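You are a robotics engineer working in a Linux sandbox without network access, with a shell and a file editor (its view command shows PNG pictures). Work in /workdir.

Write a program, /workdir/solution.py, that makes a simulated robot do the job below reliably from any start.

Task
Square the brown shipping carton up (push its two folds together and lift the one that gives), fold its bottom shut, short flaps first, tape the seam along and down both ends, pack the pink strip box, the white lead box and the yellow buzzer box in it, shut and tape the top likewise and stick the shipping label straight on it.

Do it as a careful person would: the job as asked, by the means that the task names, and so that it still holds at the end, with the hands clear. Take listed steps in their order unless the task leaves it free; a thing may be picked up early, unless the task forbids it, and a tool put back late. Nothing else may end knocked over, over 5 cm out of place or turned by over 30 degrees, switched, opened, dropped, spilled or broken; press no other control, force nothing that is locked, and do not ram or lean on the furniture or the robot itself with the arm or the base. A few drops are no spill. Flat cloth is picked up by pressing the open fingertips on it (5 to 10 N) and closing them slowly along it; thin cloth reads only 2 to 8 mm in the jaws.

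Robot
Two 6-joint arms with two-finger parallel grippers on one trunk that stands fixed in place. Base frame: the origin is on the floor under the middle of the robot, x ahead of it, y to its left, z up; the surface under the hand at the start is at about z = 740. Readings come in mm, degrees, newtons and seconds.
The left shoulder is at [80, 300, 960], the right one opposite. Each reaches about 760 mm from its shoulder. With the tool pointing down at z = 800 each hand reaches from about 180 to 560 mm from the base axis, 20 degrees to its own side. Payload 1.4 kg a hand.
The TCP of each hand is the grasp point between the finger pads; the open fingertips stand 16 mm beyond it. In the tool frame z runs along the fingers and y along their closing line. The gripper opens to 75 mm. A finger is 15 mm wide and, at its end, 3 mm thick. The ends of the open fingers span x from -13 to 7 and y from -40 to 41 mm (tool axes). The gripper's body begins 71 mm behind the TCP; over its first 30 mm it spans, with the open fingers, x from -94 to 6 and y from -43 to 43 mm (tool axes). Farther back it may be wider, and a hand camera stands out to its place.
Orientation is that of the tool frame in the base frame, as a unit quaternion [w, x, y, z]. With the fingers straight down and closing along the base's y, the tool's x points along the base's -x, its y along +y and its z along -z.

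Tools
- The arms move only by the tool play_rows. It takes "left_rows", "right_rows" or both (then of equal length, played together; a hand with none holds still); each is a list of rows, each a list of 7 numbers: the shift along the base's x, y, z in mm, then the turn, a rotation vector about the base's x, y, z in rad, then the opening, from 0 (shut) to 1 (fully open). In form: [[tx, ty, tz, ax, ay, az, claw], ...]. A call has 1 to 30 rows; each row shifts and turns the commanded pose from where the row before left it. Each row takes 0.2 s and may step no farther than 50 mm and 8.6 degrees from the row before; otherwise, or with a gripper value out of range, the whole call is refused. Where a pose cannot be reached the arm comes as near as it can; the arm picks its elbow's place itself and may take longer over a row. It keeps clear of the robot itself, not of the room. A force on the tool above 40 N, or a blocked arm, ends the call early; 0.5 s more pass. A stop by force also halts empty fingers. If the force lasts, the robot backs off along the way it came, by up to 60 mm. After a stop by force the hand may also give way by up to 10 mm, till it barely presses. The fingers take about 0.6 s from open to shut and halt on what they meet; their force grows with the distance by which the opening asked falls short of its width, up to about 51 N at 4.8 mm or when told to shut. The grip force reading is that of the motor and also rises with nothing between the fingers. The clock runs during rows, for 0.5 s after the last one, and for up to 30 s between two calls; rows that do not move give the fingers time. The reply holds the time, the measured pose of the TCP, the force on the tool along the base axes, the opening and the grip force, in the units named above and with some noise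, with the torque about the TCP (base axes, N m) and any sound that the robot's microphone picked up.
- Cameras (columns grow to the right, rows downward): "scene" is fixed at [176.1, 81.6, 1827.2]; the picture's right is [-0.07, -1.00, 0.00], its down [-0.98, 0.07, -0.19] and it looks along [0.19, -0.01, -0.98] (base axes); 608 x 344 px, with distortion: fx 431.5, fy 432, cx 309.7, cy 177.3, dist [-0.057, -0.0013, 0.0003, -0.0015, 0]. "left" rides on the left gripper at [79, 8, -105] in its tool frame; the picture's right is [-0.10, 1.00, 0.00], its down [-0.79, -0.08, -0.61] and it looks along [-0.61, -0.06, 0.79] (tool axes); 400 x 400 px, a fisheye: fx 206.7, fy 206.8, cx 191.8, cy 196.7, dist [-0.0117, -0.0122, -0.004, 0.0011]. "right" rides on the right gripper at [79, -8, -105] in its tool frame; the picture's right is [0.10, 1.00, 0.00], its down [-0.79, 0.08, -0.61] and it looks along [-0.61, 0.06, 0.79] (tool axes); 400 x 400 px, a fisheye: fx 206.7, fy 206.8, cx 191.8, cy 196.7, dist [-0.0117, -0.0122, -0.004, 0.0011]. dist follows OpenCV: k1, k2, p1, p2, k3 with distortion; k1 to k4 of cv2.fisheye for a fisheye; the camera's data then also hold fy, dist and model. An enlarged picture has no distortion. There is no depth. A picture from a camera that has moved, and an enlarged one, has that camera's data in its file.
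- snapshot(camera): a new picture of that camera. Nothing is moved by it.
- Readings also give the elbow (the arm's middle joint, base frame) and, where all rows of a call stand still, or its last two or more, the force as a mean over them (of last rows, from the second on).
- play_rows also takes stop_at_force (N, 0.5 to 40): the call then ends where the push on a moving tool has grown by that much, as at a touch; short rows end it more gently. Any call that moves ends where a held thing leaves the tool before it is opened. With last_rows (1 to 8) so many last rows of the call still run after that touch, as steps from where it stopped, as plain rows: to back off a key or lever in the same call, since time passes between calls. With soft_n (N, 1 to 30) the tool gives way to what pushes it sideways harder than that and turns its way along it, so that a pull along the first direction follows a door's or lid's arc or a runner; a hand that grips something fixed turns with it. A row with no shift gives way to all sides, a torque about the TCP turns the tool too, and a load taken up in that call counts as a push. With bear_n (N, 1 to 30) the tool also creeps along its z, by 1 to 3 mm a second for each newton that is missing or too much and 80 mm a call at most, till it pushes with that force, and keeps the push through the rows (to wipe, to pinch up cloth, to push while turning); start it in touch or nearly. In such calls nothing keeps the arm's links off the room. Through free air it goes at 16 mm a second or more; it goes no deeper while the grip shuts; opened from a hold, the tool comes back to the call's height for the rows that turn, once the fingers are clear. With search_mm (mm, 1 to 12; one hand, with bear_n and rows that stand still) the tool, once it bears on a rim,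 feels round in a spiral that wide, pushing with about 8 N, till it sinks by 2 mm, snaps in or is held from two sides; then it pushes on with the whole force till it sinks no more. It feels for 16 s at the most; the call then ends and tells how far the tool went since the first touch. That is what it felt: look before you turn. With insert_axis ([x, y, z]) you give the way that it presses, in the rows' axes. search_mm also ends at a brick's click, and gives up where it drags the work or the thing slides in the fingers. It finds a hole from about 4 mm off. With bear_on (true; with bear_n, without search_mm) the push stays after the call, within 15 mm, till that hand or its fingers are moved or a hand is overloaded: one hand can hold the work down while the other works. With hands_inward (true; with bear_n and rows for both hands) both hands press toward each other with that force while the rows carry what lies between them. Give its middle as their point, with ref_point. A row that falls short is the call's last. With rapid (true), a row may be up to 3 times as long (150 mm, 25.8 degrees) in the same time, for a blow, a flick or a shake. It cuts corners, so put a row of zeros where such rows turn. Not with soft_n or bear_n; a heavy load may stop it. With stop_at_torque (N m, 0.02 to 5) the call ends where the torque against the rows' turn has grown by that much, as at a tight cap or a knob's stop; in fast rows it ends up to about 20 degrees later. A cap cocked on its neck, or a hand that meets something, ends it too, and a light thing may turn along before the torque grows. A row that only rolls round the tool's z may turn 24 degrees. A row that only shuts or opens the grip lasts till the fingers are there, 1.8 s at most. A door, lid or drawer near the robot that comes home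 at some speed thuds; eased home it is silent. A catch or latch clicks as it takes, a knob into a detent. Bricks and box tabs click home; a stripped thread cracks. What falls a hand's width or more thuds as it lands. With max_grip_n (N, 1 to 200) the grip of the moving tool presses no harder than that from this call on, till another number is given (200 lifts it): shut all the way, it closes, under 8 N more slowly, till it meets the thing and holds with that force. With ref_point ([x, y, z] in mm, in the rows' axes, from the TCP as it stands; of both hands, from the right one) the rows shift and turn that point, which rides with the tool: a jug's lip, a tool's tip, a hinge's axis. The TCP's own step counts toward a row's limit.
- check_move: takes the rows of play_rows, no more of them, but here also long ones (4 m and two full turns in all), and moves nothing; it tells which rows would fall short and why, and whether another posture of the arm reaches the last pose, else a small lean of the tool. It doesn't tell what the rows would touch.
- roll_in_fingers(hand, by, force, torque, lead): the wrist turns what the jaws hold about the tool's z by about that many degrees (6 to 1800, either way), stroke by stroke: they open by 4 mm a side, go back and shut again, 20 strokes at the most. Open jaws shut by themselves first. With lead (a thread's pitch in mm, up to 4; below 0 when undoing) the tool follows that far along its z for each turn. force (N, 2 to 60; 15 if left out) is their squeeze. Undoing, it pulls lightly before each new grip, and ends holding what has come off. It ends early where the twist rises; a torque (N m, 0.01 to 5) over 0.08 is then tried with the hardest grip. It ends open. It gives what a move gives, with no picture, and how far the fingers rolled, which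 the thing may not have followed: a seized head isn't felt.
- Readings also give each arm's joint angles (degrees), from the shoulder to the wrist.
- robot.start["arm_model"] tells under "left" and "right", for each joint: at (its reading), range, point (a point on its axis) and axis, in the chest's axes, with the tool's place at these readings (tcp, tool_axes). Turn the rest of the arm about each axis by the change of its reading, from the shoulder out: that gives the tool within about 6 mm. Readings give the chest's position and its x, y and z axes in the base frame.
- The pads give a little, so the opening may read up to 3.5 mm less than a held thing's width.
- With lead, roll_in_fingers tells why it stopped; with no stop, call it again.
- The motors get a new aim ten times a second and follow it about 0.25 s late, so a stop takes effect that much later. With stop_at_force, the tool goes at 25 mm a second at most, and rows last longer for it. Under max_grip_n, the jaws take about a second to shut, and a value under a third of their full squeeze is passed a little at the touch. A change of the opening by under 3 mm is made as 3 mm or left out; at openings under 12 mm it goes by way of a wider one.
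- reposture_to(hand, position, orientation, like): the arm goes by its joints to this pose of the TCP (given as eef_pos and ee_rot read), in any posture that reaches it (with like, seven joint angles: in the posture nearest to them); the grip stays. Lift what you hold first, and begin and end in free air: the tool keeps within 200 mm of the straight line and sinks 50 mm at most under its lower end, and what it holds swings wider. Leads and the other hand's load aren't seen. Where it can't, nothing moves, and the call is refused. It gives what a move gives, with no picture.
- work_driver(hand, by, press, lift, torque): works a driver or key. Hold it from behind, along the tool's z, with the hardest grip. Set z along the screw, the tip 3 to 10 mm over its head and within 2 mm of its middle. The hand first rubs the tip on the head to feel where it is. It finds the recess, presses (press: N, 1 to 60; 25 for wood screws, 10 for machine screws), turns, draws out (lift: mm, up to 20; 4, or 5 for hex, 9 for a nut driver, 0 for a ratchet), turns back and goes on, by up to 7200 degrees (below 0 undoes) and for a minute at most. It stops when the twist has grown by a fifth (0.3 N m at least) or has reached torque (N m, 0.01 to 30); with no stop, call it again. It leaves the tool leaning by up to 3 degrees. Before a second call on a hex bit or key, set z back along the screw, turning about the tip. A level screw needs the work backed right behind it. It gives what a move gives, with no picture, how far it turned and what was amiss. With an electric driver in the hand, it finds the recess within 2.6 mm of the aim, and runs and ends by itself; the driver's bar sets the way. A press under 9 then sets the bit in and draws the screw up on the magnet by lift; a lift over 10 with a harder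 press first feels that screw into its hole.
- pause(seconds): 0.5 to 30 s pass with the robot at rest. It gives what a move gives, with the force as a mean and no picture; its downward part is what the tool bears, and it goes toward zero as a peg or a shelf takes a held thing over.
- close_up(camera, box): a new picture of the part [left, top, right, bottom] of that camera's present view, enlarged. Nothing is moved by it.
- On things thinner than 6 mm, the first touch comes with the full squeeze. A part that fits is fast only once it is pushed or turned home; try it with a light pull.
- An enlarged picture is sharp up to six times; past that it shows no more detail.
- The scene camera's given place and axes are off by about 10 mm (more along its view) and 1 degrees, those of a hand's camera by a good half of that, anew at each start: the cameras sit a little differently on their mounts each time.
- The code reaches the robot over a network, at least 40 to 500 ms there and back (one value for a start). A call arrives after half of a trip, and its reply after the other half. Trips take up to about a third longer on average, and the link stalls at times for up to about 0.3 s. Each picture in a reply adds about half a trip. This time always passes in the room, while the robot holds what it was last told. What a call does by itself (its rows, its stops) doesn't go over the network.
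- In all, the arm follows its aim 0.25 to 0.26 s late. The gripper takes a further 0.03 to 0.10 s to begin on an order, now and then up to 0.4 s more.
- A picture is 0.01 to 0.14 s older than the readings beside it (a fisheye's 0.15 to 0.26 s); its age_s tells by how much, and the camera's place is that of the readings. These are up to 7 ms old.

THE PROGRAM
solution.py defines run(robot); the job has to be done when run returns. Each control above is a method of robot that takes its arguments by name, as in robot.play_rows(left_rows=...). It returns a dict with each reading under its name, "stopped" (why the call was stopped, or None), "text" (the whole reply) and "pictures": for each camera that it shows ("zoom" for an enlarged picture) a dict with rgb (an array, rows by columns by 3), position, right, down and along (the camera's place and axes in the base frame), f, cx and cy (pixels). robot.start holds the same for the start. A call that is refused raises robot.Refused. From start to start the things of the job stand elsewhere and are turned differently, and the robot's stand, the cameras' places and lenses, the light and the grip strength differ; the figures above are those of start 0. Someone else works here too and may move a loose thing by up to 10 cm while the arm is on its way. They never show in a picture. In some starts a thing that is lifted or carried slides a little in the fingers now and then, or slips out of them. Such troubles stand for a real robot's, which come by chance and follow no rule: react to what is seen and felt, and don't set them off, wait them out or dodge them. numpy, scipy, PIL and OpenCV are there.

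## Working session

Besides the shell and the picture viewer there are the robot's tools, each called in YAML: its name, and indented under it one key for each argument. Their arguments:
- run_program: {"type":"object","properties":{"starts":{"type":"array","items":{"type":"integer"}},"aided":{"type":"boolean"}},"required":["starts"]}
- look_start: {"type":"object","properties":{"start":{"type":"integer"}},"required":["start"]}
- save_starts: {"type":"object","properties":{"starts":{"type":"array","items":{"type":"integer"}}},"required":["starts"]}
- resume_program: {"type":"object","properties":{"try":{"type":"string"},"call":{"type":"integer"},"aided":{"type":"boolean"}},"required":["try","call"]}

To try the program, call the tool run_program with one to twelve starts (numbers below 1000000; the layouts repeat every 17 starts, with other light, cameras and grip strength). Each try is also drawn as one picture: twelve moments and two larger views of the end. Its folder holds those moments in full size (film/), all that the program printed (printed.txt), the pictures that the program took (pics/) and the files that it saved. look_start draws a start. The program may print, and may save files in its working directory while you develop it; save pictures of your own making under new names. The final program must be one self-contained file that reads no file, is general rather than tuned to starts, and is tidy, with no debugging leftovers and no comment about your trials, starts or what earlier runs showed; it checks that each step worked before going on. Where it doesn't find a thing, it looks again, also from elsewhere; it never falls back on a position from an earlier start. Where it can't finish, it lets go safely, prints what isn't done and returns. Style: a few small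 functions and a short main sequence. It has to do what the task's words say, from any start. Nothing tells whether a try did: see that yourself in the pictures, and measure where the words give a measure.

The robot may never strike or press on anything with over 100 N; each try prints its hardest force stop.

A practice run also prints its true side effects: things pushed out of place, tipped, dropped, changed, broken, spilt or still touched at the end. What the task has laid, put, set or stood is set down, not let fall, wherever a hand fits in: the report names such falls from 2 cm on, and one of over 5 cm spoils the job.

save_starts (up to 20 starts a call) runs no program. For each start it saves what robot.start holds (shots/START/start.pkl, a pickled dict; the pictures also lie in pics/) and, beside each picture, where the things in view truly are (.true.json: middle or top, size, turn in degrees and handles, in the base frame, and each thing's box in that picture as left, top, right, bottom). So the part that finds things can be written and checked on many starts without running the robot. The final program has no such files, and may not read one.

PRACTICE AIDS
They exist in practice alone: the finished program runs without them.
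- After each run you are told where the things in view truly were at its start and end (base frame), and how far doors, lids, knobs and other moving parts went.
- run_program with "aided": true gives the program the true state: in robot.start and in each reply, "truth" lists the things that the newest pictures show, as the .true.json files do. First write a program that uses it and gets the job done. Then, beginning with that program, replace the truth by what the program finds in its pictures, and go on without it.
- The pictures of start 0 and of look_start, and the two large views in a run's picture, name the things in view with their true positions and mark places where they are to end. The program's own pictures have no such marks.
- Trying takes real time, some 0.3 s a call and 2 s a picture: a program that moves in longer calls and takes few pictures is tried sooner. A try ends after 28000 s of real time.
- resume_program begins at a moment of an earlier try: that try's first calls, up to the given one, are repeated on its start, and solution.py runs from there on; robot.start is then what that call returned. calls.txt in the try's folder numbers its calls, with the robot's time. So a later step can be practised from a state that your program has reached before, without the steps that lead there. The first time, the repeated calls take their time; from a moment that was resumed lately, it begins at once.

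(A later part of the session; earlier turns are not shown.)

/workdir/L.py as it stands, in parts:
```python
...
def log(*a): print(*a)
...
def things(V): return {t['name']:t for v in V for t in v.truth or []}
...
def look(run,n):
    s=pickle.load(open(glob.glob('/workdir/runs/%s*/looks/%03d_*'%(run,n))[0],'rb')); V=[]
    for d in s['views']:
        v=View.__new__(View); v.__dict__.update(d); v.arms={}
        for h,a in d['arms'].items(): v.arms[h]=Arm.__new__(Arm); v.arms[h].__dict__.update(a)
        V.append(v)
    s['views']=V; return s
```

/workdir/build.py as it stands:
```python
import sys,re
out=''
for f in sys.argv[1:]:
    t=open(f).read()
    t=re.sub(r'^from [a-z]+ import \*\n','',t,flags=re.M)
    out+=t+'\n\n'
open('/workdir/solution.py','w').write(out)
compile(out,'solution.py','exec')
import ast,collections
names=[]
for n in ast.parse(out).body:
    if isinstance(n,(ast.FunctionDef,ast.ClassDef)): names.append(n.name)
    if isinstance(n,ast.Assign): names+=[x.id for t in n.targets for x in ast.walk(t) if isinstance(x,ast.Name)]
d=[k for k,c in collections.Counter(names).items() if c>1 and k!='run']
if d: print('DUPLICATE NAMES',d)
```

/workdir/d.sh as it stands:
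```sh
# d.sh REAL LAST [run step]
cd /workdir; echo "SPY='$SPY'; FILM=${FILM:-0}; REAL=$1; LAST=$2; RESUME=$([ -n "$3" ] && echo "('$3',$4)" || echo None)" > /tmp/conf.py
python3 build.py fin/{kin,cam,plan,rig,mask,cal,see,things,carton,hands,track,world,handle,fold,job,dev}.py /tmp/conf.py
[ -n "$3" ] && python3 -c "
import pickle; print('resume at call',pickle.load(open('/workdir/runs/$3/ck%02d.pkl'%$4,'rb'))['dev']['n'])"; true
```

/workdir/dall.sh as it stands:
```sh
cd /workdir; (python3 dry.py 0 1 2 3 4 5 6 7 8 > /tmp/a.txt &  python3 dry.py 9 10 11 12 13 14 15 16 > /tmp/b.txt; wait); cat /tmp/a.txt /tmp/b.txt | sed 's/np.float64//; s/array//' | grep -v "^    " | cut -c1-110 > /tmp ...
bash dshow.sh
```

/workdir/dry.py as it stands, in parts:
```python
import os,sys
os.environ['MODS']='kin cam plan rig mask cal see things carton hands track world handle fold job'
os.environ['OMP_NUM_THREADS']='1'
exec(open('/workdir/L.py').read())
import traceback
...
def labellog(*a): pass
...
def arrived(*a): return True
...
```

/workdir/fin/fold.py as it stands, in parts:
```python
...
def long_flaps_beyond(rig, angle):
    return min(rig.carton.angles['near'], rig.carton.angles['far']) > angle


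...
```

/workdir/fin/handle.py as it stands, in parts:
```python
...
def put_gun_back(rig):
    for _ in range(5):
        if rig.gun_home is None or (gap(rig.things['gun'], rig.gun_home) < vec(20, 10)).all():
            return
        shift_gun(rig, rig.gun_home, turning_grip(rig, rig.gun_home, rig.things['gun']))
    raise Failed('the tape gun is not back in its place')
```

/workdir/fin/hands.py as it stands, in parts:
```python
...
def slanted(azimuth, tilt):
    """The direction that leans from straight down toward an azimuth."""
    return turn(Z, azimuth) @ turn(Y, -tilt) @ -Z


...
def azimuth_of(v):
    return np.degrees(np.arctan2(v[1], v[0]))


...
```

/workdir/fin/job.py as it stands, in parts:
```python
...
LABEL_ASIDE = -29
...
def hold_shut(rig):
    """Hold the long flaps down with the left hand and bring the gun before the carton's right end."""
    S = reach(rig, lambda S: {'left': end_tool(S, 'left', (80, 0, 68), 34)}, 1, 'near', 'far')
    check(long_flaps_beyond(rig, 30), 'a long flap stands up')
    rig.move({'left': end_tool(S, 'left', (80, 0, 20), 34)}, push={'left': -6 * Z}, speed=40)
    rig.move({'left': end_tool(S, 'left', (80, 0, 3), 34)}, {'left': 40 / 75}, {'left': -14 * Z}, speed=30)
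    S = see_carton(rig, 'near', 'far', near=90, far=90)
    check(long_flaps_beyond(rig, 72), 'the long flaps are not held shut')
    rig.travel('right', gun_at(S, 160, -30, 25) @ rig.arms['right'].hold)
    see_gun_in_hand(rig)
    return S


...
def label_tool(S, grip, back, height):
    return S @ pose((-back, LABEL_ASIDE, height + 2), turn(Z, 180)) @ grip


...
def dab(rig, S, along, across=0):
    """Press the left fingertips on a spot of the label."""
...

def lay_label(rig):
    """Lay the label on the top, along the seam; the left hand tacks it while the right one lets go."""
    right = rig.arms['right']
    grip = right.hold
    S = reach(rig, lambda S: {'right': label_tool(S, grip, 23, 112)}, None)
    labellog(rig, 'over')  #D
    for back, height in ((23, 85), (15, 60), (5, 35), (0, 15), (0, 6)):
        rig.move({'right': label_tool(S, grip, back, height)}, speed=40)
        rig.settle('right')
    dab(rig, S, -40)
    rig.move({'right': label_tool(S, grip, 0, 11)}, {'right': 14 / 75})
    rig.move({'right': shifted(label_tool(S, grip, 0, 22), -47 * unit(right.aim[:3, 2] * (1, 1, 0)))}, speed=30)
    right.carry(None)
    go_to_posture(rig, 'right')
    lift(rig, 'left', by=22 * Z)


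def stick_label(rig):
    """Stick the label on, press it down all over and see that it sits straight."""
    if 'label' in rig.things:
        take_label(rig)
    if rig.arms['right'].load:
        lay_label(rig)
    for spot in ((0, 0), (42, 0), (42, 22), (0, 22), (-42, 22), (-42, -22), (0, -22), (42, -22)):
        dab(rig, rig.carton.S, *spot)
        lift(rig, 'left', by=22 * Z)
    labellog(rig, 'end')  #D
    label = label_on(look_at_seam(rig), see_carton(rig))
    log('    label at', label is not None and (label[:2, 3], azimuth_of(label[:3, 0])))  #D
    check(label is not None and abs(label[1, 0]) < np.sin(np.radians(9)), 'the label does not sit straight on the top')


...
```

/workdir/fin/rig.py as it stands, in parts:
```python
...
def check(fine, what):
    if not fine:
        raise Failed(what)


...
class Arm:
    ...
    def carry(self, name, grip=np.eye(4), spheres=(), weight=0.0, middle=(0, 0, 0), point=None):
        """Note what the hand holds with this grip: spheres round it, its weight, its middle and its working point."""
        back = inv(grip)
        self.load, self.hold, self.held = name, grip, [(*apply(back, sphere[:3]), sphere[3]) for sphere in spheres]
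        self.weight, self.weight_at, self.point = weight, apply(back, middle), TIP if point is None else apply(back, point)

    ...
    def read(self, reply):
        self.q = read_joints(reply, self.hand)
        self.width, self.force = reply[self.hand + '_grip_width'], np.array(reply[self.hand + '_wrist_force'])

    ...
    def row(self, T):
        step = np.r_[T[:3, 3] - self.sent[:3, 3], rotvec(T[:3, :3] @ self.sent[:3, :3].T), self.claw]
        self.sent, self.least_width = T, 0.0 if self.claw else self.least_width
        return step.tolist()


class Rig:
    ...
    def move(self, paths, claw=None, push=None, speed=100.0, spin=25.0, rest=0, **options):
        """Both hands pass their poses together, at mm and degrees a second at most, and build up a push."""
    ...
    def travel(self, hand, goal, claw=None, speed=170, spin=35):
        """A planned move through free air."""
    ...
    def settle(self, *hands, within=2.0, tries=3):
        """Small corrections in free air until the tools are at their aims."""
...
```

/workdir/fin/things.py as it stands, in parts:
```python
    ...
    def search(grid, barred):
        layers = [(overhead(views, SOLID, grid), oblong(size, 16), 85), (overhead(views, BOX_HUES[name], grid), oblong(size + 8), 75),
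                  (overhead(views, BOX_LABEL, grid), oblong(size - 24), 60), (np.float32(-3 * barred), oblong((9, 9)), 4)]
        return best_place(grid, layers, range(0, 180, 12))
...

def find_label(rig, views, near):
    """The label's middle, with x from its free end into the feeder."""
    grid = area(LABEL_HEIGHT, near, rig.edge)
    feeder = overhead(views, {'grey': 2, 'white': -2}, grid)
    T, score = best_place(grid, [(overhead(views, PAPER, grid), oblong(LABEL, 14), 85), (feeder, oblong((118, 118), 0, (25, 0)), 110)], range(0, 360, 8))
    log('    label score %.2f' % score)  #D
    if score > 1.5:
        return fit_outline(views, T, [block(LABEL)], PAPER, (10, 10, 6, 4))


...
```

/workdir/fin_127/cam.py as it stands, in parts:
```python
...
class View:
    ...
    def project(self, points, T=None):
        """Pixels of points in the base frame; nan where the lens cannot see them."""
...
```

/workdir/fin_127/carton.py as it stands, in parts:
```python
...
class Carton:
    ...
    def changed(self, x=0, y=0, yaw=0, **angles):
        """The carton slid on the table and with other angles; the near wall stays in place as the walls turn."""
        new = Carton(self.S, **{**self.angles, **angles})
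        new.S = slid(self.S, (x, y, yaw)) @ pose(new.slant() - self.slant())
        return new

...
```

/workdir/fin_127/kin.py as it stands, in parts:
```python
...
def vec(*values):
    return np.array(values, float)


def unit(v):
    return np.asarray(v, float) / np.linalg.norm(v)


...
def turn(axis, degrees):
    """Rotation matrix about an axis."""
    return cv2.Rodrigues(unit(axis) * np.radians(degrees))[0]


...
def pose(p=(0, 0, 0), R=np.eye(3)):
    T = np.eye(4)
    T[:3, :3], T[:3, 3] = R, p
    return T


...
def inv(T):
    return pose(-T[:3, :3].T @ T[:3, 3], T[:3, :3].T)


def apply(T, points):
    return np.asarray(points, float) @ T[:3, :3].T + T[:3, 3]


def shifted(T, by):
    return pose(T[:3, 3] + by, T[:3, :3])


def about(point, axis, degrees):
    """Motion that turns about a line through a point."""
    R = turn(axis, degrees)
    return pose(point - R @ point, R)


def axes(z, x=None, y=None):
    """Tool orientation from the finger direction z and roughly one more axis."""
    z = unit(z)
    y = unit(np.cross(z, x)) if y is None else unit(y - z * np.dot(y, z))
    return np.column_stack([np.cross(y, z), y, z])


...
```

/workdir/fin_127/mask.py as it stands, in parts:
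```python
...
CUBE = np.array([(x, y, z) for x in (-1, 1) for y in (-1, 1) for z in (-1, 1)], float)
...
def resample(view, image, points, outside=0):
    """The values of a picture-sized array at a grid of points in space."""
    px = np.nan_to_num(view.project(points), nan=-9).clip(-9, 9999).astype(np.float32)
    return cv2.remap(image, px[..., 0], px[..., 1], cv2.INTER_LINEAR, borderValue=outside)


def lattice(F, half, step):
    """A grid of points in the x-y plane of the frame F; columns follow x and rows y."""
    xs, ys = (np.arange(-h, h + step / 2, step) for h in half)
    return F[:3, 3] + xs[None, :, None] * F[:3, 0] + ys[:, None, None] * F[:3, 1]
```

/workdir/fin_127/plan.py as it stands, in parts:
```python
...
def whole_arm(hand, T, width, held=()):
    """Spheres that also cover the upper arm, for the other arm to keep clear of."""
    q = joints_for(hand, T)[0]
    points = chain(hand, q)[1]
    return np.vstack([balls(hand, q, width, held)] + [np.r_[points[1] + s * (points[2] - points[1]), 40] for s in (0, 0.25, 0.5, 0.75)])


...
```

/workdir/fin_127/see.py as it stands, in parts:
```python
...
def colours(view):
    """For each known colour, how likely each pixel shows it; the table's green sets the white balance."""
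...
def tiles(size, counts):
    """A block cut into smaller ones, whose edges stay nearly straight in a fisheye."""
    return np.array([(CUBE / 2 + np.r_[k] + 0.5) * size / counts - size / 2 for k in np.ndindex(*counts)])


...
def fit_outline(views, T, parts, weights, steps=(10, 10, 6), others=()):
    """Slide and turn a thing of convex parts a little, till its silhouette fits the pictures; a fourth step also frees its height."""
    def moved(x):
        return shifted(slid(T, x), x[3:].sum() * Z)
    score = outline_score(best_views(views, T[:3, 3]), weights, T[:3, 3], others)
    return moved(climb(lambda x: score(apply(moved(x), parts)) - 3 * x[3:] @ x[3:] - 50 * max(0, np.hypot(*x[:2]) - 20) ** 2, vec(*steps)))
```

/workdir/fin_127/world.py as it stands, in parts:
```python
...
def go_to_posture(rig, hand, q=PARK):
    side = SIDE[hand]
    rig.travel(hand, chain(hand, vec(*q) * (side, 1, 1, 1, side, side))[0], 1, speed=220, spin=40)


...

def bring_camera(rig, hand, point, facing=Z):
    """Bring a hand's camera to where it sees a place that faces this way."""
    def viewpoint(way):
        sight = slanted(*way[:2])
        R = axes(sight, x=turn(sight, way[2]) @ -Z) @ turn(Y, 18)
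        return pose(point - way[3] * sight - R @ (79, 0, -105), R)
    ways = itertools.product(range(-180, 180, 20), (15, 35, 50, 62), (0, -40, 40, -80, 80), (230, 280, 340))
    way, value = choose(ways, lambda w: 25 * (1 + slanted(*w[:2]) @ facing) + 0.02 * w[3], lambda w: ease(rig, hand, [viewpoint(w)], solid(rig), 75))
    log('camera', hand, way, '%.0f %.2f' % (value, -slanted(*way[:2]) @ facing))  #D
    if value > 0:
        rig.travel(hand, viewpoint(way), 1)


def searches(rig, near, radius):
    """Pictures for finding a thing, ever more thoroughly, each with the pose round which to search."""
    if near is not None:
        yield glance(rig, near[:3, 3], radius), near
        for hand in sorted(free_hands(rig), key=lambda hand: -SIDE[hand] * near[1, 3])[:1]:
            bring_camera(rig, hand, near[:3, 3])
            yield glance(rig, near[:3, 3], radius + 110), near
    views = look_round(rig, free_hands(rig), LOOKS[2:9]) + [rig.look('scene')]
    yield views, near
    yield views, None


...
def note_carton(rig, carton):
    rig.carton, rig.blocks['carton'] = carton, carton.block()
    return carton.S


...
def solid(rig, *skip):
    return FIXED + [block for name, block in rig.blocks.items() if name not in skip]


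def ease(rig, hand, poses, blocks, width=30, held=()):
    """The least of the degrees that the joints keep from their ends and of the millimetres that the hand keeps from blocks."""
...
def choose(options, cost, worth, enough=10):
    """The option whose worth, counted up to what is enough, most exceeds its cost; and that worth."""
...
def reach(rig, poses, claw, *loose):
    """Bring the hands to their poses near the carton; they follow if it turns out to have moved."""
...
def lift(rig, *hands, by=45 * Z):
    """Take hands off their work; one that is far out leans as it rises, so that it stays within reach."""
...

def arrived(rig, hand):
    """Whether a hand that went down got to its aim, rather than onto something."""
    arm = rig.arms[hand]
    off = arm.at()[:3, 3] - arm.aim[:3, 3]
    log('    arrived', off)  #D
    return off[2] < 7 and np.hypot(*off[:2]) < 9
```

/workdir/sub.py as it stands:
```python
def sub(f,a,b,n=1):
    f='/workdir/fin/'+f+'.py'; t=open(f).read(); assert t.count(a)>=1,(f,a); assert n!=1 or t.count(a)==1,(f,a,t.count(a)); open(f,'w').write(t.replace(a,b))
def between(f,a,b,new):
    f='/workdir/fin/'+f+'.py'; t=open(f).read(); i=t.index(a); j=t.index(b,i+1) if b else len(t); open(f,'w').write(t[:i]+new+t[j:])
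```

```bash
cd /workdir && H=330 python3 lk.py 131_start102 94 98 slr; grep -h TIGHT runs/12[5-9]_start*/log.txt runs/130_start*/log.txt | cut -c1-70 | sort | uniq -c | sort -k4 -n | head -20; cat fin/see.py
```

```text
      1 TIGHT left -28.93979001691519 [ 545.5  117.4 1031.7]
      1 TIGHT left -26.377749500642512 [349.1 -15.4 878.3]
      1 TIGHT left -13.723472777955024 [ 294.5  -39.  1016.6]
      1 TIGHT left -8.952397160380855 [344.2  65.2 917.1]
      2 TIGHT left -6.349936957057437 [ 545.5  117.4 1031.7]
      2 TIGHT left -3.245996533376598 [349.1 -15.4 878.3]
from mask import *

HUES = {'green': (-52, -33), 'card': (19, -35), 'grey': (-2, -8), 'pink': (36, -2), 'yellow': (14, -105), 'red': (90, -17), 'tape': (42, -75)}
CUBE_RIM = np.array([p for p in itertools.product((-1, -0.33, 0.33, 1), repeat=3) if (np.abs(p) == 1).sum() > 1])


def colours(view):
    """For each known colour, how likely each pixel shows it; the table's green sets the white balance."""
    if not hasattr(view, 'colours'):
        logs = 100 * np.log(cv2.GaussianBlur(view.rgb.astype(np.float32), (0, 0), 0.6) + 2)
        hue = logs[..., ::2] - logs[..., 1:2]
        green = hue[np.linalg.norm(hue - HUES['green'], axis=2) < 25]
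        if len(green) > 2000:
            hue -= (np.median(green, 0) - HUES['green']).clip(-12, 12)
        like = np.array([np.exp(-((hue - np.float32(h)) ** 2).sum(2).clip(0, 9000) / 250) for h in HUES.values()])
        view.colours, view.free = dict(zip(HUES, like / like.sum(0))), open_part(view).astype(np.float32)
        view.colours['lemon'] = ((-hue[..., 1] - 1.3 * np.abs(hue[..., 0]) - 18) / 25).clip(0, 1)
        view.colours['rose'] = ((hue[..., 0] + 0.8 * (hue[..., 1] + 8).clip(None, 0) - 6) / 20).clip(0, 1)
        view.colours['white'] = view.colours['grey'] * ((logs[..., 1] - (np.median(logs[..., 1][view.free > 0]) + 15)) / 20).clip(0, 1)
    return view.colours


def evidence(view, weights):
    """A picture that speaks for (above 0) or against a thing, from weights of colours."""
    return sum(w * colours(view)[name] for name, w in weights.items()) * view.free


def scale_at(view, points):
    """Pixels to a millimetre at these places."""
    return view.f[0] / np.linalg.norm(points - view.T[:3, 3], axis=-1)


def trust(view, points):
    return 0.25 if view.camera == 'scene' else np.minimum(1.0, scale_at(view, points) / 0.8) ** 3


def overhead(views, weights, grid):
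    """The mean evidence of the views on a level grid; 0 where none of them sees it."""
    total, share = 0, 0.01
    for view in views:
        weight = trust(view, grid) * units(view.T[:3, 3] - grid)[..., 2].clip(0) ** 2
        total = total + weight * resample(view, evidence(view, weights), grid)
        share = share + weight * resample(view, view.free, grid)
    return (total / share).astype(np.float32)


def best_place(grid, layers, yaws):
    """The pose on a grid where patterns (functions of the thing's x and y) fit their pictures best, and the score."""
    step, best = np.linalg.norm(grid[0, 1] - grid[0, 0]), (-np.inf, None)
    for yaw in yaws:
        score = 0
        for picture, pattern, reach in layers:
            spots = lattice(np.eye(4), [step * np.ceil(reach / step)] * 2, step) @ turn(Z, yaw)
            score = score + cv2.filter2D(picture, -1, pattern(spots[..., 0], spots[..., 1]).astype(np.float32), borderType=cv2.BORDER_CONSTANT)
        peak = np.unravel_index(score.argmax(), score.shape)
        best = max(best, (score[peak], pose(grid[peak], turn(Z, yaw))), key=lambda b: b[0])
    return best[1], best[0]


def oblong(size, rim=0.0, at=(0, 0)):
    """Pattern that takes the mean within an oblong, less the mean of a rim round it."""
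    def pattern(x, y):
        out = np.maximum(np.abs(x - at[0]) - size[0] / 2, np.abs(y - at[1]) - size[1] / 2)
        inside, around = out < 0, (out >= 0) & (out < rim)
        return inside / inside.sum() - around / max(1, around.sum())
    return pattern


def block(size, at=(0, 0, 0)):
    """Points along the edges of a block."""
    return CUBE_RIM * size / 2 + at


def tiles(size, counts):
    """A block cut into smaller ones, whose edges stay nearly straight in a fisheye."""
    return np.array([(CUBE / 2 + np.r_[k] + 0.5) * size / counts - size / 2 for k in np.ndindex(*counts)])


def silhouette(view, parts):
    """The window of the picture that holds these convex parts, and their mask in it."""
    px = view.project(parts)
    seen = np.isfinite(px).all(-1)
    if seen.sum() < 3:
        return np.s_[:0, :0], np.zeros((0, 0), np.uint8)
    size = view.rgb.shape[1::-1]
    low, high = px[seen].min(0).clip(0, size).astype(int), (px[seen].max(0) + 2).clip(0, size).astype(int)
    mask = np.zeros((high - low)[::-1], np.uint8)
    for part, ok in zip(px, seen) if mask.size else ():
        if ok.sum() > 2:
            cv2.fillConvexPoly(mask, cv2.convexHull(((part[ok] - low).clip(-2000, 2000) * 16).astype(np.int32)), 1, shift=4)
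    return np.s_[low[1]:high[1], low[0]:high[0]], mask


def outline_score(views, weights, near, others):
    """A function that tells how much evidence (in square mm) the silhouette of convex parts covers, besides that of other things."""
    proofs = [(view, evidence(view, weights) * (1 - painted(view, others)) * np.float32(trust(view, near) / scale_at(view, near) ** 2)) for view in views]

    def score(parts):
        shapes = [silhouette(view, parts) for view, _ in proofs]
        return sum(float((proof[window] * mask).sum()) for (_, proof), (window, mask) in zip(proofs, shapes))
    return score


def climb(score, steps, rounds=2):
    """The changes, from zero, at which a score is greatest."""
    x = np.zeros(len(steps))
    for k in range(rounds):
        simplex = np.vstack([x, x + np.eye(len(x)) * (-0.4) ** k])
        x = minimize(lambda x: -score(x * steps), x, method='Nelder-Mead', options={'initial_simplex': simplex, 'xatol': 0.03, 'fatol': np.inf, 'maxfev': 60 * len(x)}).x
    return x * steps


def slid(T, x):
    """A pose shifted by x[0], x[1] and turned by x[2] on the table."""
    return pose(T[:3, 3] + (x[0], x[1], 0), turn(Z, x[2]) @ T[:3, :3])


def best_views(views, point, count=6):
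    def worth(view):
        colours(view)
        return trust(view, point) * resample(view, view.free, lattice(pose(point), (50, 50), 25)).mean() ** 2 * unit(view.T[:3, 3] - point)[2]
    return [view for view in sorted(views, key=worth, reverse=True)[:count] if worth(view) > 0]


def fit_outline(views, T, parts, weights, steps=(10, 10, 6), others=()):
    """Slide and turn a thing of convex parts a little, till its silhouette fits the pictures; a fourth step also frees its height."""
    def moved(x):
        return shifted(slid(T, x), x[3:].sum() * Z)
    score = outline_score(best_views(views, T[:3, 3]), weights, T[:3, 3], others)
    return moved(climb(lambda x: score(apply(moved(x), parts)) - 3 * x[3:] @ x[3:] - 50 * max(0, np.hypot(*x[:2]) - 20) ** 2, vec(*steps)))
```

View /workdir/pics/m.png

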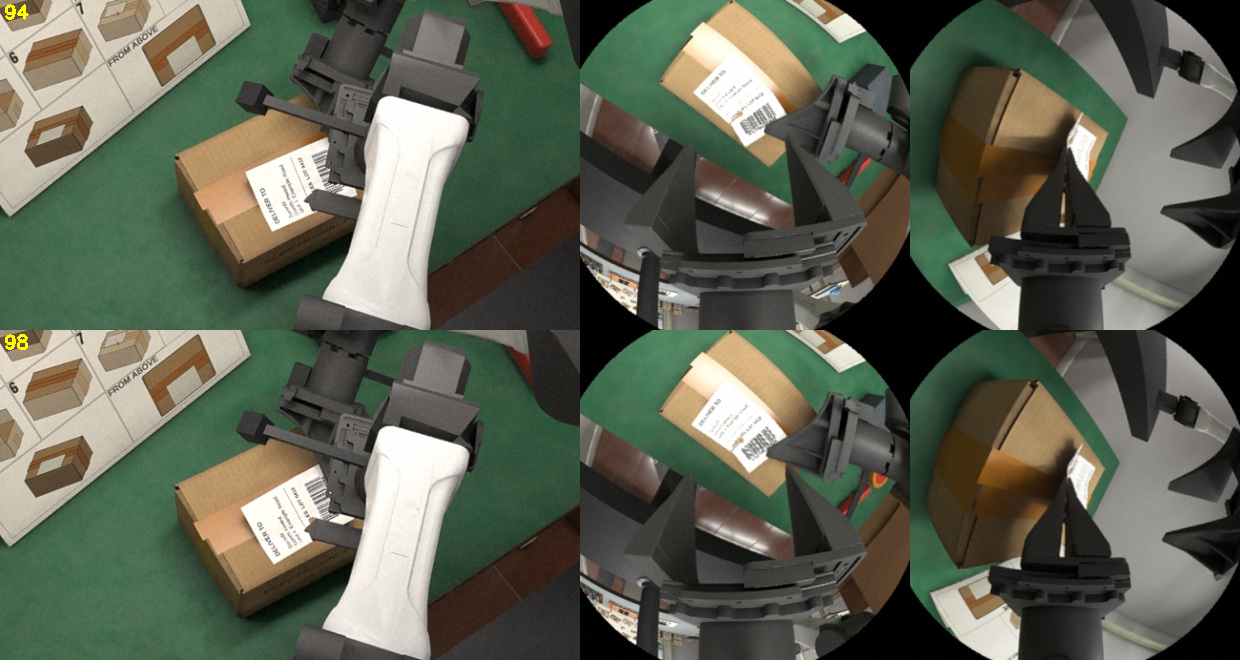

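```bash
cd /workdir && cat L.py | head -30; cat > t_lab.py <<'E'
import os,re,glob
os.environ['MODS']='kin cam plan rig mask cal see things carton hands track world handle fold job'; exec(open('/workdir/L.py').read())
L=[l for l in open('runs/131_start102/log.txt') if re.match(r' +label (over|h\d|turned|up again|down again)',l)]
fs=sorted(glob.glob('runs/131_start102/looks/*_lab.pkl'))
ims=[]
for f,l in zip(fs,L):
    if not re.search('h6 |turned|h15',l): continue
    n=int(os.path.basename(f)[:3]); V,s=look('131_start102',n)[:2]; S=s['S']
    tr=re.search(r'array\((.*?)\), .yaw., np.float64\((.*?)\)',l)
    out=[]
    for cams in (['left'],['scene'],['left','scene']):
      for hs in ((3,12,22,14),):
        xs=(-57,-20,20,57)
        parts=np.array([[(x,y,h) for x,h in zip(xs[k:k+2],hs[k:k+2]) for y in (-38,-13,13,38)] for k in range(3)])
        T=inv(S)@fit_outline([v for v in V if v.camera in cams],S@pose((0,-29,0)),parts,{'white':2,'card':-1,'tape':-1,'green':-1},(6,6,4))
        out.append('%s %.1f'%(T[:2,3].round(),azimuth_of(T[:3,0])))
    print(n,tr[1],'%.1f'%(float(tr[2])-90),out)
    if len(ims)<3:
        v=[v for v in V if v.camera=='left'][0]; im=v.rgb.copy()
        for p in v.project(apply(S@T,parts)).reshape(-1,2): cv2.circle(im,tuple(int(x) for x in p),2,(255,0,0),-1)
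        ims.append(np.hstack([im,np.repeat((colours(v)['white']*255).astype(np.uint8)[...,None],3,2)])[:250])
cv2.imwrite('pics/m.png',np.vstack(ims)[...,::-1])
E
python3 t_lab.py
```

```text
import sys,pickle,glob,json,os,time,re,types
def log(*a): print(*a)
for _f in os.environ.get('MODS','kin cam plan rig mask cal see things carton hands').split():
    if os.path.exists('/workdir/fin/%s.py'%_f): exec(compile(re.sub(r'^from [a-z]+ import \*$','',open('/workdir/fin/%s.py'%_f).read(),flags=re.M),'/workdir/fin/%s.py'%_f,'exec'))
np.set_printoptions(precision=2,suppress=True,linewidth=200)
_l=open('/workdir/lib.py').read(); exec(_l[_l.index('def lastrun'):_l.index('HP=')]); exec(_l[_l.index('def load'):])
def layout(n):
    T={}
    for f in glob.glob('/workdir/shots/%d/pics/*.true.json'%(n%17)):
        for t in json.load(open(f))['things']: T[t['name']]=t
    return T
def things(V): return {t['name']:t for v in V for t in v.truth or []}
def fake_rig(V):
    r=Rig.__new__(Rig); r.arms={h:copy.copy(a) for h,a in V[0].arms.items()}; r.scene_shift=np.eye(4); r.blocks={}
    r.robot=types.SimpleNamespace(start={'pictures':{'scene':{'position':next(v for v in V if v.camera=='scene').given[:3,3]}}}); return r
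def calviews(d):
    V=load(d+'/cal.pkl'); Ts,P,errs,sh=pickle.load(open(d+'/fit.pkl','rb')); rig=fake_rig(V); rig.scene_shift=sh
    for v in V:
        for h,a in v.arms.items(): a.offset,a.mount=errs[h]
        rig.correct(v)
    G=pose(R=turn(Z,(errs['left'][0][0]+errs['right'][0][0])/2))
    return V,P,G
CAL=sorted(glob.glob('/workdir/runs/09[89]_*')+['/workdir/runs/097_start%d'%n for n in (1,5,8)],key=lambda d:int(d.split('start')[1]))
def look(run,n):
    s=pickle.load(open(glob.glob('/workdir/runs/%s*/looks/%03d_*'%(run,n))[0],'rb')); V=[]
    for d in s['views']:
        v=View.__new__(View); v.__dict__.update(d); v.arms={}
        for h,a in d['arms'].items(): v.arms[h]=Arm.__new__(Arm); v.arms[h].__dict__.update(a)
        V.append(v)
    s['views']=V; return sTraceback (most recent call last):
  File "/workdir/t_lab.py", line 8, in <module>
    n=int(os.path.basename(f)[:3]); V,s=look('131_start102',n)[:2]; S=s['S']
                                        ~~~~~~~~~~~~~~~~~~~~~~^^^^
KeyError: slice(None, 2, None)
```

```bash
cd /workdir && sed -i "s/V,s=look('131_start102',n)\[:2\]; S=s\['S'\]/s=look('131_start102',n); V=s['views']; S=s['S']/" t_lab.py && python3 t_lab.py
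```

```text
92 [ -2., -31.,  21.] -2.4 ['[-18. -19.] -2.6', '[  1. -28.] -7.1', '[-18. -19.] -2.9']
94 [ -2., -30.,  21.] -3.4 ['[-17. -19.] -2.7', '[  1. -28.] -7.9', '[-18. -19.] -2.6']
96 [ -6., -27.,  20.] 2.6 ['[-18. -19.] -2.5', '[ -2. -24.] -1.7', '[-17. -19.] -1.6']
98 [ -6., -28.,  20.] 3.6 ['[-18. -19.] -0.2', '[ -3. -25.] -1.4', '[-17. -18.] -0.4']
113 [ -4., -33.,  21.] -1.6 ['[-18. -20.] -3.5', '[ -1. -30.] -6.3', '[-18. -20.] -3.6']
115 [ -4., -32.,  20.] -2.6 ['[-18. -20.] -3.3', '[ -1. -30.] -7.5', '[-18. -20.] -3.6']
117 [ -8., -30.,  20.] 5.4 ['[-18. -19.] -2.8', '[ -4. -28.] 0.7', '[-18. -20.] -2.7']
119 [ -8., -31.,  21.] 6.4 ['[-18. -19.] -3.0', '[ -5. -29.] 1.0', '[-18. -19.] -3.0']
```

View /workdir/pics/m.png

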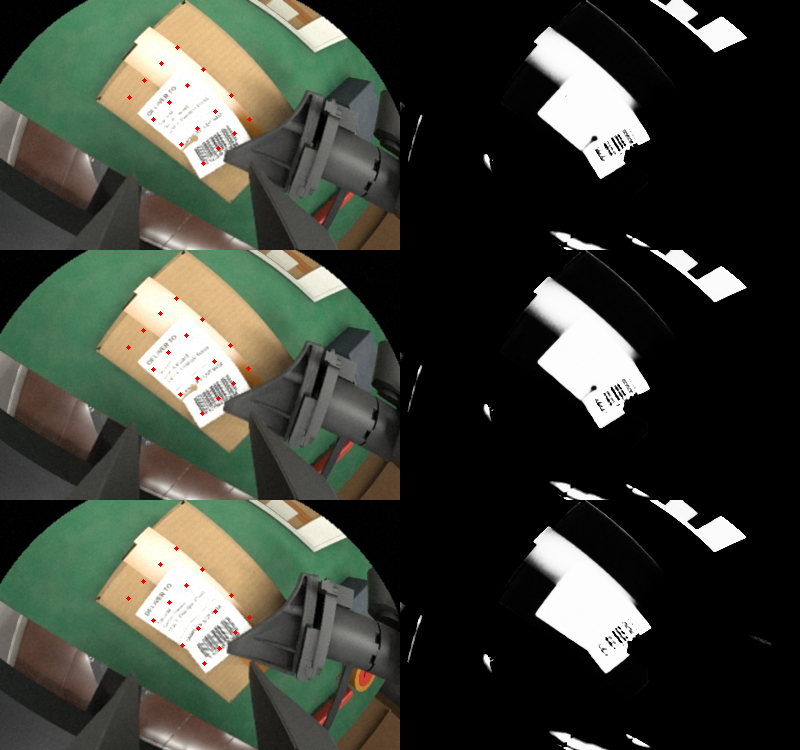

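```bash
cd /workdir && grep -n "def painted" -A12 fin/mask.py; python3 - <<'E'
s=open('/workdir/t_lab.py').read()
s=s.replace("(6,6,4))","(6,6,4),others=[apply(S,p) for p in (*tiles(vec(240,54,4),(6,1,1))+(0,0,2),CUBE*(50,90,15)+(62,0,15))])").replace("for hs in ((3,12,22,14),):","for hs in ((3,12,22,14),(3,6,12,12)):")
open('/workdir/t_lab.py','w').write(s)
E
python3 t_lab.py
```

```text
19:def painted(view, bodies):
20-    """The mask of convex bodies, each given by its corners."""
21-    mask = np.zeros(view.rgb.shape[:2], np.uint8)
22-    for corners in bodies:
23-        px = view.project(np.vstack([a + (corners - a) * s for a in corners for s in (0, 0.25, 0.5)]))
24-        px = px[np.isfinite(px).all(1)].clip(-3000, 3000)
25-        if len(px) > 2:
26-            cv2.fillConvexPoly(mask, cv2.convexHull(px.round().astype(np.int32)), 1)
27-    return mask
28-
29-
30-def open_part(view):
31-    """The part of a picture that the robot's own arms leave free."""
92 [ -2., -31.,  21.] -2.4 ['[ -1. -24.] 0.4', '[ -1. -24.] 0.4', '[  1. -33.] -7.2', '[  1. -32.] -6.9', '[ -1. -26.] 1.0', '[ -1. -26.] 1.0']
94 [ -2., -30.,  21.] -3.4 ['[ -1. -28.] 0.5', '[ -1. -26.] 0.7', '[ -1. -26.] 0.8', '[ -1. -26.] 0.8', '[ -1. -29.] 0.6', '[ -1. -29.] 0.6']
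96 [ -6., -27.,  20.] 2.6 ['[ -4. -32.] 0.5', '[ -4. -32.] 0.5', '[ -2. -23.] -3.0', '[ -2. -25.] -1.8', '[ -4. -29.] 0.9', '[ -4. -29.] 0.9']
98 [ -6., -28.,  20.] 3.6 ['[ -5. -26.] 2.9', '[ -5. -26.] 2.9', '[ -3. -26.] -1.8', '[ -3. -26.] -1.8', '[ -4. -30.] -1.8', '[ -4. -30.] -1.8']
113 [ -4., -33.,  21.] -1.6 ['[ -1. -24.] -3.0', '[ -1. -24.] -3.0', '[ -1. -24.] -2.1', '[ -1. -24.] -2.3', '[ -2. -29.] -0.3', '[ -2. -29.] -0.4']
115 [ -4., -32.,  20.] -2.6 ['[ -2. -30.] -0.8', '[ -2. -30.] -1.3', '[ -2. -33.] -0.7', '[ -2. -33.] -0.7', '[ -2. -28.] -2.1', '[ -2. -28.] -2.1']
117 [ -8., -30.,  20.] 5.4 ['[ -6. -32.] 3.9', '[ -6. -32.] 4.0', '[ -4. -27.] -0.7', '[ -4. -28.] 0.2', '[ -6. -32.] 2.8', '[ -6. -32.] 2.8']
119 [ -8., -31.,  21.] 6.4 ['[ -6. -28.] -1.5', '[ -6. -28.] -1.5', '[ -4. -28.] -1.1', '[ -4. -28.] -1.1', '[ -6. -32.] 3.2', '[ -6. -32.] 3.2']
```

```bash
cd /workdir && grep -n "def resample" -A10 fin/cam.py; grep -n "def lattice" -A8 fin/*.py | head -12; cat > t_lab2.py <<'E'
import os,re,glob
os.environ['MODS']='kin cam plan rig mask cal see things carton hands track world handle fold job'; exec(open('/workdir/L.py').read())
L=[l for l in open('runs/131_start102/log.txt') if re.match(r' +label (over|h\d|turned|up again|down again)',l)]
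fs=sorted(glob.glob('runs/131_start102/looks/*_lab.pkl'))
ims=[]
for f,l in zip(fs,L):
    if not re.search('h6 |turned',l): continue
    n=int(os.path.basename(f)[:3]); s=look('131_start102',n); V=s['views']; S=s['S']
    tr=re.search(r'array\((.*?)\), .yaw., np.float64\((.*?)\)',l)
    out=[];row=[]
    for v in V:
        if v.camera=='right': continue
        g=lattice(S@pose((0,-20,3)),(90,70),0.7)
        row.append(np.dstack([resample(v,v.rgb[...,k].astype(np.float32),g) for k in range(3)]).astype(np.uint8))
        g=lattice(S@pose((-40,-52,3)),(32,23),0.7)
        im=cv2.GaussianBlur(resample(v,colours(v)['grey'],g),(0,0),2)
        gy,gx=np.gradient(im); z=(gx+1j*gy); q=(z**4/(np.abs(z)**2+1e-9)).sum()
        out.append('%.1f (%.2f)'%(np.degrees(np.angle(q))/4,abs(q)/(np.abs(z)**2).sum()))
    print(n,tr[1],'%.1f'%(float(tr[2])-90),out); ims.append(np.vstack(row))
cv2.imwrite('pics/m.png',np.hstack(ims[:5])[...,::-1])
E
python3 t_lab2.py
```

```text
fin/mask.py:46:def lattice(F, half, step):
fin/mask.py-47-    """A grid of points in the x-y plane of the frame F; columns follow x and rows y."""
fin/mask.py-48-    xs, ys = (np.arange(-h, h + step / 2, step) for h in half)
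fin/mask.py-49-    return F[:3, 3] + xs[None, :, None] * F[:3, 0] + ys[:, None, None] * F[:3, 1]
94 [ -2., -30.,  21.] -3.4 ['-3.2 (0.93)', '-3.6 (0.92)']
96 [ -6., -27.,  20.] 2.6 ['5.0 (0.89)', '2.9 (0.93)']
98 [ -6., -28.,  20.] 3.6 ['3.0 (0.93)', '3.3 (0.92)']
115 [ -4., -32.,  20.] -2.6 ['0.1 (0.89)', '-2.5 (0.93)']
117 [ -8., -30.,  20.] 5.4 ['6.7 (0.89)', '4.9 (0.93)']
119 [ -8., -31.,  21.] 6.4 ['7.8 (0.89)', '6.2 (0.92)']
```

View /workdir/pics/m.png

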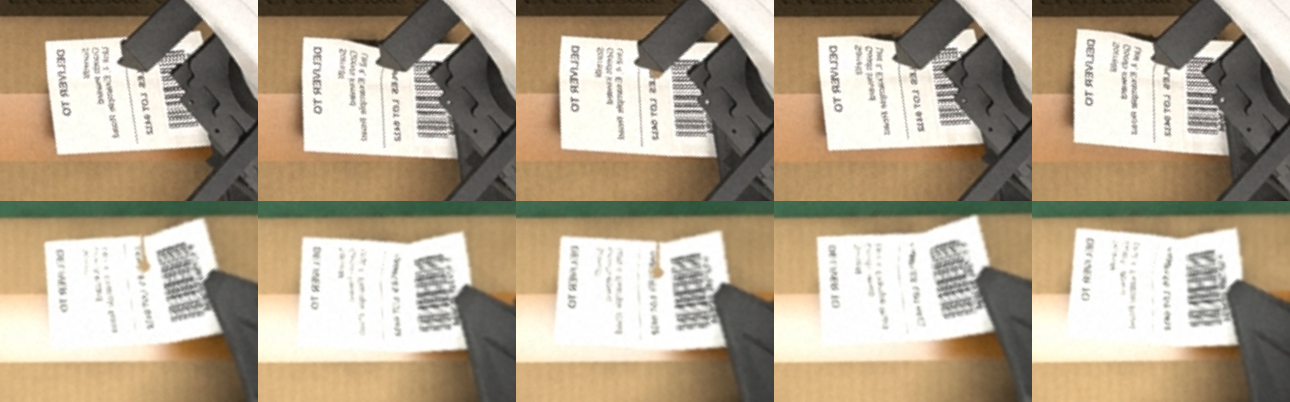

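```bash
cd /workdir && python3 - <<'E'
from sub import *
sub('things','def find_label(','''def label_skew(view, S):
    """Degrees by which the far corner of a label that lies on the top S is turned from the seam; 0 if no corner shows."""
    paper = resample(view, colours(view)['grey'], lattice(S @ pose((-40, -52, 3)), (32, 23), 0.7))
    across, along = np.gradient(cv2.GaussianBlur(paper, (0, 0), 2))
    strength = along ** 2 + across ** 2
    edges = (strength * np.exp(4j * np.arctan2(across, along))).sum()
    log('    skew %.1f clear %.2f strong %.1f' % (np.degrees(np.angle(edges)) / 4, abs(edges) / strength.sum(), abs(edges)))  #D
    return np.degrees(np.angle(edges)) / 4 * (abs(edges) > 0.65 * strength.sum() + 1)


def find_label(''')
between('job','def lay_label','def stick_label','''def straighten_label(rig, S):
    """Turn the label, which lies on the top without sticking yet, along the seam; gives S turned as the hand is."""
    right, turned = rig.arms['right'], 0
    if bring_camera(rig, 'left', apply(S, (-30, LABEL_ASIDE - 15, 10))):
        for _ in range(3):
            skew = label_skew(rig.look('left'), S)
            labellog(rig, 'laid')  #D
            if abs(skew) < 1.2:
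                break
            turned = np.clip(turned - skew, -10, 10)
            rig.move({'right': label_tool(about(apply(S, (-20, LABEL_ASIDE, 0)), Z, turned) @ S, right.hold, 0, 6)}, speed=20)
            rig.settle('right')


def lay_label(rig):
    """Lay the label on the top, along the seam; the left hand tacks it while the right one lets go."""
    right = rig.arms['right']
    grip = right.hold
    S = reach(rig, lambda S: {'right': label_tool(S, grip, 23, 112)}, None)
    labellog(rig, 'over')  #D
    for back, height in ((23, 85), (15, 60), (5, 35), (0, 15), (0, 6)):
        rig.move({'right': label_tool(S, grip, back, height)}, speed=40)
        rig.settle('right')
    straighten_label(rig, S)
    dab(rig, S, -40)
    rig.move({'right': shifted(right.aim, 5 * Z)}, {'right': 14 / 75})
    rig.move({'right': shifted(right.aim, 11 * Z - 47 * unit(right.aim[:3, 2] * (1, 1, 0)))}, speed=30)
    right.carry(None)
    go_to_posture(rig, 'right')
    lift(rig, 'left', by=22 * Z)


''')
sub('job','along the seam; gives S turned as the hand is."""','along the seam."""')
between('world','def bring_camera','def searches','''def bring_camera(rig, hand, point, facing=Z):
    """Bring a hand's camera to where it sees a place that faces this way; tells whether it could."""
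    def viewpoint(way):
        sight = slanted(*way[:2])
        R = axes(sight, x=turn(sight, way[2]) @ -Z) @ turn(Y, 18)
        return pose(point - way[3] * sight - R @ (79, 0, -105), R)

    def worth(way):
        easy = ease(rig, hand, [viewpoint(way)], solid(rig), 75)
        return easy if easy < 0 else min(easy, room(whole_arm(hand, viewpoint(way), 75)) + 6)
    room, ways = rig.room(hand), itertools.product(range(-180, 180, 20), (15, 35, 50, 62), (0, -40, 40, -80, 80), (230, 280, 340))
    way, value = choose(ways, lambda w: 25 * (1 + slanted(*w[:2]) @ facing) + 0.02 * w[3], worth)
    log('camera', hand, way, '%.0f %.2f' % (value, -slanted(*way[:2]) @ facing))  #D
    if value > 0:
        rig.travel(hand, viewpoint(way), 1)
    return value > 0


''')
sub('handle','''rig.gun_home) < vec(20, 10)).all():
            return
''','''rig.gun_home) < vec(20, 10)).all():
            del rig.things['gun']
            return
''')
E
cat fin/plan.py | sed -n 1,71p; sed -n 112,128p runs/130_start117/log.txt | cut -c1-170; sed -n 138,150p runs/130_start109/log.txt | cut -c1-170
```

```text
from kin import *

TABLE = 740.0
FIXED = [(pose((0, 0, TABLE - 200)), (2000, 2000, 200)), (pose((0, 0, 672)), (182, 480, 200)),
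         (pose((60, 300, 900)), (62, 62, 85)), (pose((60, -300, 900)), (62, 62, 85)), (pose((-40, 0, 1300)), (40, 70, 500))]


def balls(hand, q, width, held=()):
    """Spheres (x, y, z, radius) that cover the hand, the forearm and what the hand holds."""
    T, points, _ = chain(hand, q)
    finger = [(-3, 2, 9, 8), (-7, 6, -12, 13), (-10, 12, -38, 17), (-38, 10, -45, 15), (-10, 24, -72, 20), (-72, 16, -72, 20)]
    own = [(x, s * (y + width / 2), z, r) for x, y, z, r in finger for s in (1, -1)]
    own += [(x, y, -86, 21) for x in (-9, -44, -79) for y in (-28, 28)]
    own += [(79, 8 * SIDE[hand], -105, 22), (38, 0, -118, 14), (-44, 0, -130, 38), (-85, 0, -125, 26)]
    own = np.array(own + list(held), float)
    own[:, :3] = apply(T, own[:, :3])
    arm = [np.r_[points[4], 40]] + [np.r_[points[3] + s * (points[2] - points[3]), 40] for s in (0, 0.25, 0.5, 0.75, 1)]
    return np.vstack([own, arm])


def whole_arm(hand, T, width, held=()):
    """Spheres that also cover the upper arm, for the other arm to keep clear of."""
    q = joints_for(hand, T)[0]
    points = chain(hand, q)[1]
    return np.vstack([balls(hand, q, width, held)] + [np.r_[points[1] + s * (points[2] - points[1]), 40] for s in (0, 0.25, 0.5, 0.75)])


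def clearance(spheres, blocks, others=None):
    """Least distance of spheres from blocks (pose, half sizes) and from other spheres."""
    least = np.inf
    for T, half in blocks:
        d = np.abs((spheres[:, :3] - T[:3, 3]) @ T[:3, :3]) - half
        least = min(least, (np.linalg.norm(d.clip(0), axis=1) + d.max(1).clip(None, 0) - spheres[:, 3]).min())
    if others is not None:
        apart = np.linalg.norm(spheres[:, None, :3] - others[:, :3], axis=2) - spheres[:, 3:] - others[:, 3]
        least = min(least, apart.min() - 10)
    return least


def plan_path(start, goal, shape, room, want=22.0):
    """Joint angles from start to goal that keep shape(q) clear by room(spheres), with as few bends as needed."""
    ends = [(shape(q), room(shape(q))) for q in (start, goal)]

    def steps(a, b):
        return np.linspace(a, b, int(np.abs(b - a).max() / 3) + 2)[1:]

    def slack(way, floor):
        least = 0.0
        for q in way[np.argsort(np.arange(len(way)) * 0.618 % 1)]:
            s = shape(q)
            need = min([want] + [free - 2 + 0.12 * np.abs(s - end).max() for end, free in ends])
            least = min(least, room(s) - need)
            if least <= floor:
                break
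        return least
    random = np.random.default_rng(0)
    high = vec((start[0] + goal[0]) / 2, -5, 80, 50, 0, (start[5] + goal[5]) / 2)
    best, score = None, -np.inf
    for k in range(500):
        shares = [(), (0.5,), (0.15, 0.85)][min(k, 1 + k % 2)]
        lift, wide = random.uniform(0, min(1, 0.15 + k / 60)), min(35, 4 + k / 6)
        vias = [start + s * (goal - start) for s in shares]
        vias = [np.clip(q + lift * (high - q) + random.normal(0, wide, 6) * (1, .6, .8, 1, 1, 1), JOINT_LOW + 6, JOINT_HIGH - 6) for q in vias]
        corners = [start] + vias + [goal]
        way = np.vstack([steps(a, b) for a, b in zip(corners, corners[1:])])
        free = slack(way, score)
        if free > score:
            best, score = way, free
        if score >= 0:
            break
    return best, score
    arrived [-4.3  1.6  0.8]
   grip t472 r at [ 291.1 -450.8  763. ] err [ 1.5 -2.2  0. ] 0.6deg F [-3.9  1.2  3. ] w 22.0
    gun score 1.80
   #29 t484 gun [ 355. -449.] 29 err [-1.5  1.2] -0.5 ['s', 'r']
turning grip 25 10
    gun score 1.51
   #30 t493 gun [ 355. -451.] 29 err [-1.1 -1.1] -0.6 ['s', 'r']
    arrived [-2.8  2.4 -1.8]
   grip t500 r at [ 324.1 -483.7  761.9] err [-3.2  2.8 -2.1] 0.9deg F [ 2.5 -1.4  0.1] w 22.0
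   #31 t510 sl [393.2 -80.7 918. ] yaw 44.3 tip 0 w=88 n=44 f=43 l=89 r=89 fit 0.33 | off [1.4 0.7] -0.4  tip 0
   #32 t514 s [391.7 -80.4 918. ] yaw 45.4 tip 0 w=88 n=70 f=95 l=89 r=89 fit 0.43 | off [-2.1  1.5] 0.7 n-21 f+5 tip 0
MISHAP the long flaps are not held shut call 414 
    gun score 1.52
   #33 t535 gun [ 356. -449.] 30 err [-0.6  0.6] -0.2 ['s', 'r']
   #34 t541 sr [391.1 -80.9 918. ] yaw 45.5 tip 0 w=86 n=50 f=51 l=86 r=89 fit 0.47 | off [-2.5  1.7] 0.1  tip 0
    gun score 2.01
   #35 t541 gun [ 357. -449.] 30 err [0.1 0.9] -0.4 ['s', 'r']
    gun score 1.55
   #40 t570 gun [ 362. -494.] 23 err [ 0.9 -4.1] -1.0 ['s', 'r']
    arrived [-0.  -0.1 -0.1]
   grip t577 r at [ 330.3 -525.9  763.8] err [-0.3  0.2 -0.2] 0.3deg F [-1.6  3.4  1.3] w 21.9
   #41 t587 sl [390.9 -79.1 918. ] yaw 44.8 tip 0 w=88 n=46 f=43 l=89 r=89 fit 0.39 | off [-0.9  0.4] -0.4  tip 0
   #42 t591 s [389.3 -80.7 918. ] yaw 46.0 tip 0 w=88 n=62 f=94 l=89 r=89 fit 0.36 | off [-1.6 -0.7] 0.8 n-28 f+4 tip 0
MISHAP the long flaps are not held shut call 499 
    gun score 1.57
   #43 t612 gun [ 364. -495.] 23 err [ 2.5 -2.3] -0.1 ['s', 'r']
   #44 t618 sr [386.9 -79.6 918. ] yaw 46.3 tip 0 w=86 n=51 f=54 l=87 r=89 fit 0.51 | off [-2.2 -0.6] 0.4 f+5 tip 0
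    gun score 1.93
   #45 t618 gun [ 361. -493.] 23 err [ 0.  -0.1] -0.0 ['s', 'r']
    label score 2.51
```

```bash
cd /workdir && grep -h -B1 "gun sits\|not held shut" runs/130_start*/log.txt | grep " fit " | sed 's/.*t[0-9]* \([slr]*\) .*w=[0-9]* \(n=[-0-9]* f=[-0-9]*\).*fit/\1 \2 fit/' | cut -c1-70 | paste - - ; python3 - <<'E'
from sub import *
sub('job',"""    check(long_flaps_beyond(rig, 72), 'the long flaps are not held shut')
""","""    check(long_flaps_beyond(rig, 55) and arrived(rig, 'left', 12), 'the long flaps are not held shut')
    note_carton(rig, rig.carton.changed(near=90, far=90))
""")
sub('world',"def arrived(rig, hand):","def arrived(rig, hand, above=7):")
sub('world',"return off[2] < 7 and np.hypot(*off[:2]) < 9","return off[2] < above and np.hypot(*off[:2]) < above + 2")
E
grep -h "^[0-9]* t.* hold_shut" runs/130_start117/trace.txt | cut -c1-200 | head
```

```text
s n=86 f=95 fit 0.50 | off [0.1 3.2] -0.2 n-4 f+5 tip 0	s n=96 f=87 fit 0.40 | off [-0.9  1.3] -0.6 n+5 tip 0
s n=83 f=91 fit 0.31 | off [2.9 0.4] -1.1 n-8 tip 0	s n=96 f=75 fit 0.38 | off [1.9 0. ] -0.9 n+5 f-14 tip 0
s n=84 f=95 fit 0.35 | off [-0.5  3.9] -1.1 n-6 f+5 tip 0	s n=95 f=82 fit 0.46 | off [-0.2  1.9] -1.0 n+5 f-8 tip 0
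s n=86 f=95 fit 0.50 | off [1.  2.8] -0.4 n-4 f+5 tip 0	s n=95 f=83 fit 0.42 | off [-0.   1.6] -1.2 n+5 f-7 tip 0
s n=85 f=94 fit 0.49 | off [2.4 3.5] -0.4 n-5 f+4 tip 0	s n=95 f=83 fit 0.41 | off [1.1 2. ] -0.7 n+5 f-7 tip 0
s n=62 f=94 fit 0.36 | off [-1.6 -0.7] 0.8 n-28 f+4 tip 0	s n=92 f=97 fit 0.38 | off [-1.3 -0.6] 0.8 f+7 tip 0
s n=91 f=79 fit 0.49 | off [-2.1 -1. ] 0.2 f-11 r-6 tip 0	s n=80 f=96 fit 0.40 | off [-1.2  0.5] 1.4 n-11 f+6 tip 0
s n=93 f=82 fit 0.42 | off [-2.3 -0.9] 0.7 f-9 tip 0	s n=74 f=92 fit 0.28 | off [-2.4  0.4] -2.8 n-16 tip 0
s n=92 f=89 fit 0.24 | off [-1.5  0.4] -0.7  tip 0	s n=85 f=93 fit 0.38 | off [-1.2  1.9] 0.2 n-5 tip 0
s n=95 f=84 fit 0.43 | off [-1.7  0.8] -0.3 n+5 f-6 tip 0	s n=70 f=95 fit 0.43 | off [-2.1  1.5] 0.7 n-21 f+5 tip 0
s n=71 f=97 fit 0.45 | off [-1.9  1.2] 0.6 n-19 f+6 tip 0	s n=73 f=96 fit 0.43 | off [-2.1  0.7] 0.9 n-17 f+6 l-7 tip 0
s n=91 f=82 fit 0.54 | off [-2.2  0.8] -0.3 f-8 tip 0	s n=99 f=88 fit 0.51 | off [-0.5 -2.5] -0.7 n+9 tip 0
s n=90 f=87 fit 0.59 | off [ 0.3 -1.6] 0.1  tip 0	
```

```bash
cd /workdir && python3 - <<'E'
from sub import *
sub('job',"long_flaps_beyond(rig, 55) and arrived(rig, 'left', 12)","long_flaps_beyond(rig, 55)")
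sub('world',"def arrived(rig, hand, above=7):","def arrived(rig, hand):")
sub('world',"return off[2] < above and np.hypot(*off[:2]) < above + 2","return off[2] < 7 and np.hypot(*off[:2]) < 9")
E
grep -n "label\|bring_camera" dry.py | head; bash d.sh 1 99; bash dall.sh | grep -o "FAIL[^;]*\|UNREACH[^;]*\|TIGHT[^;]*\|Error.*" | sort | uniq -c | head -20
```

```text
14:def labellog(*a): pass
50:def label_on(*a): return np.eye(4)
```

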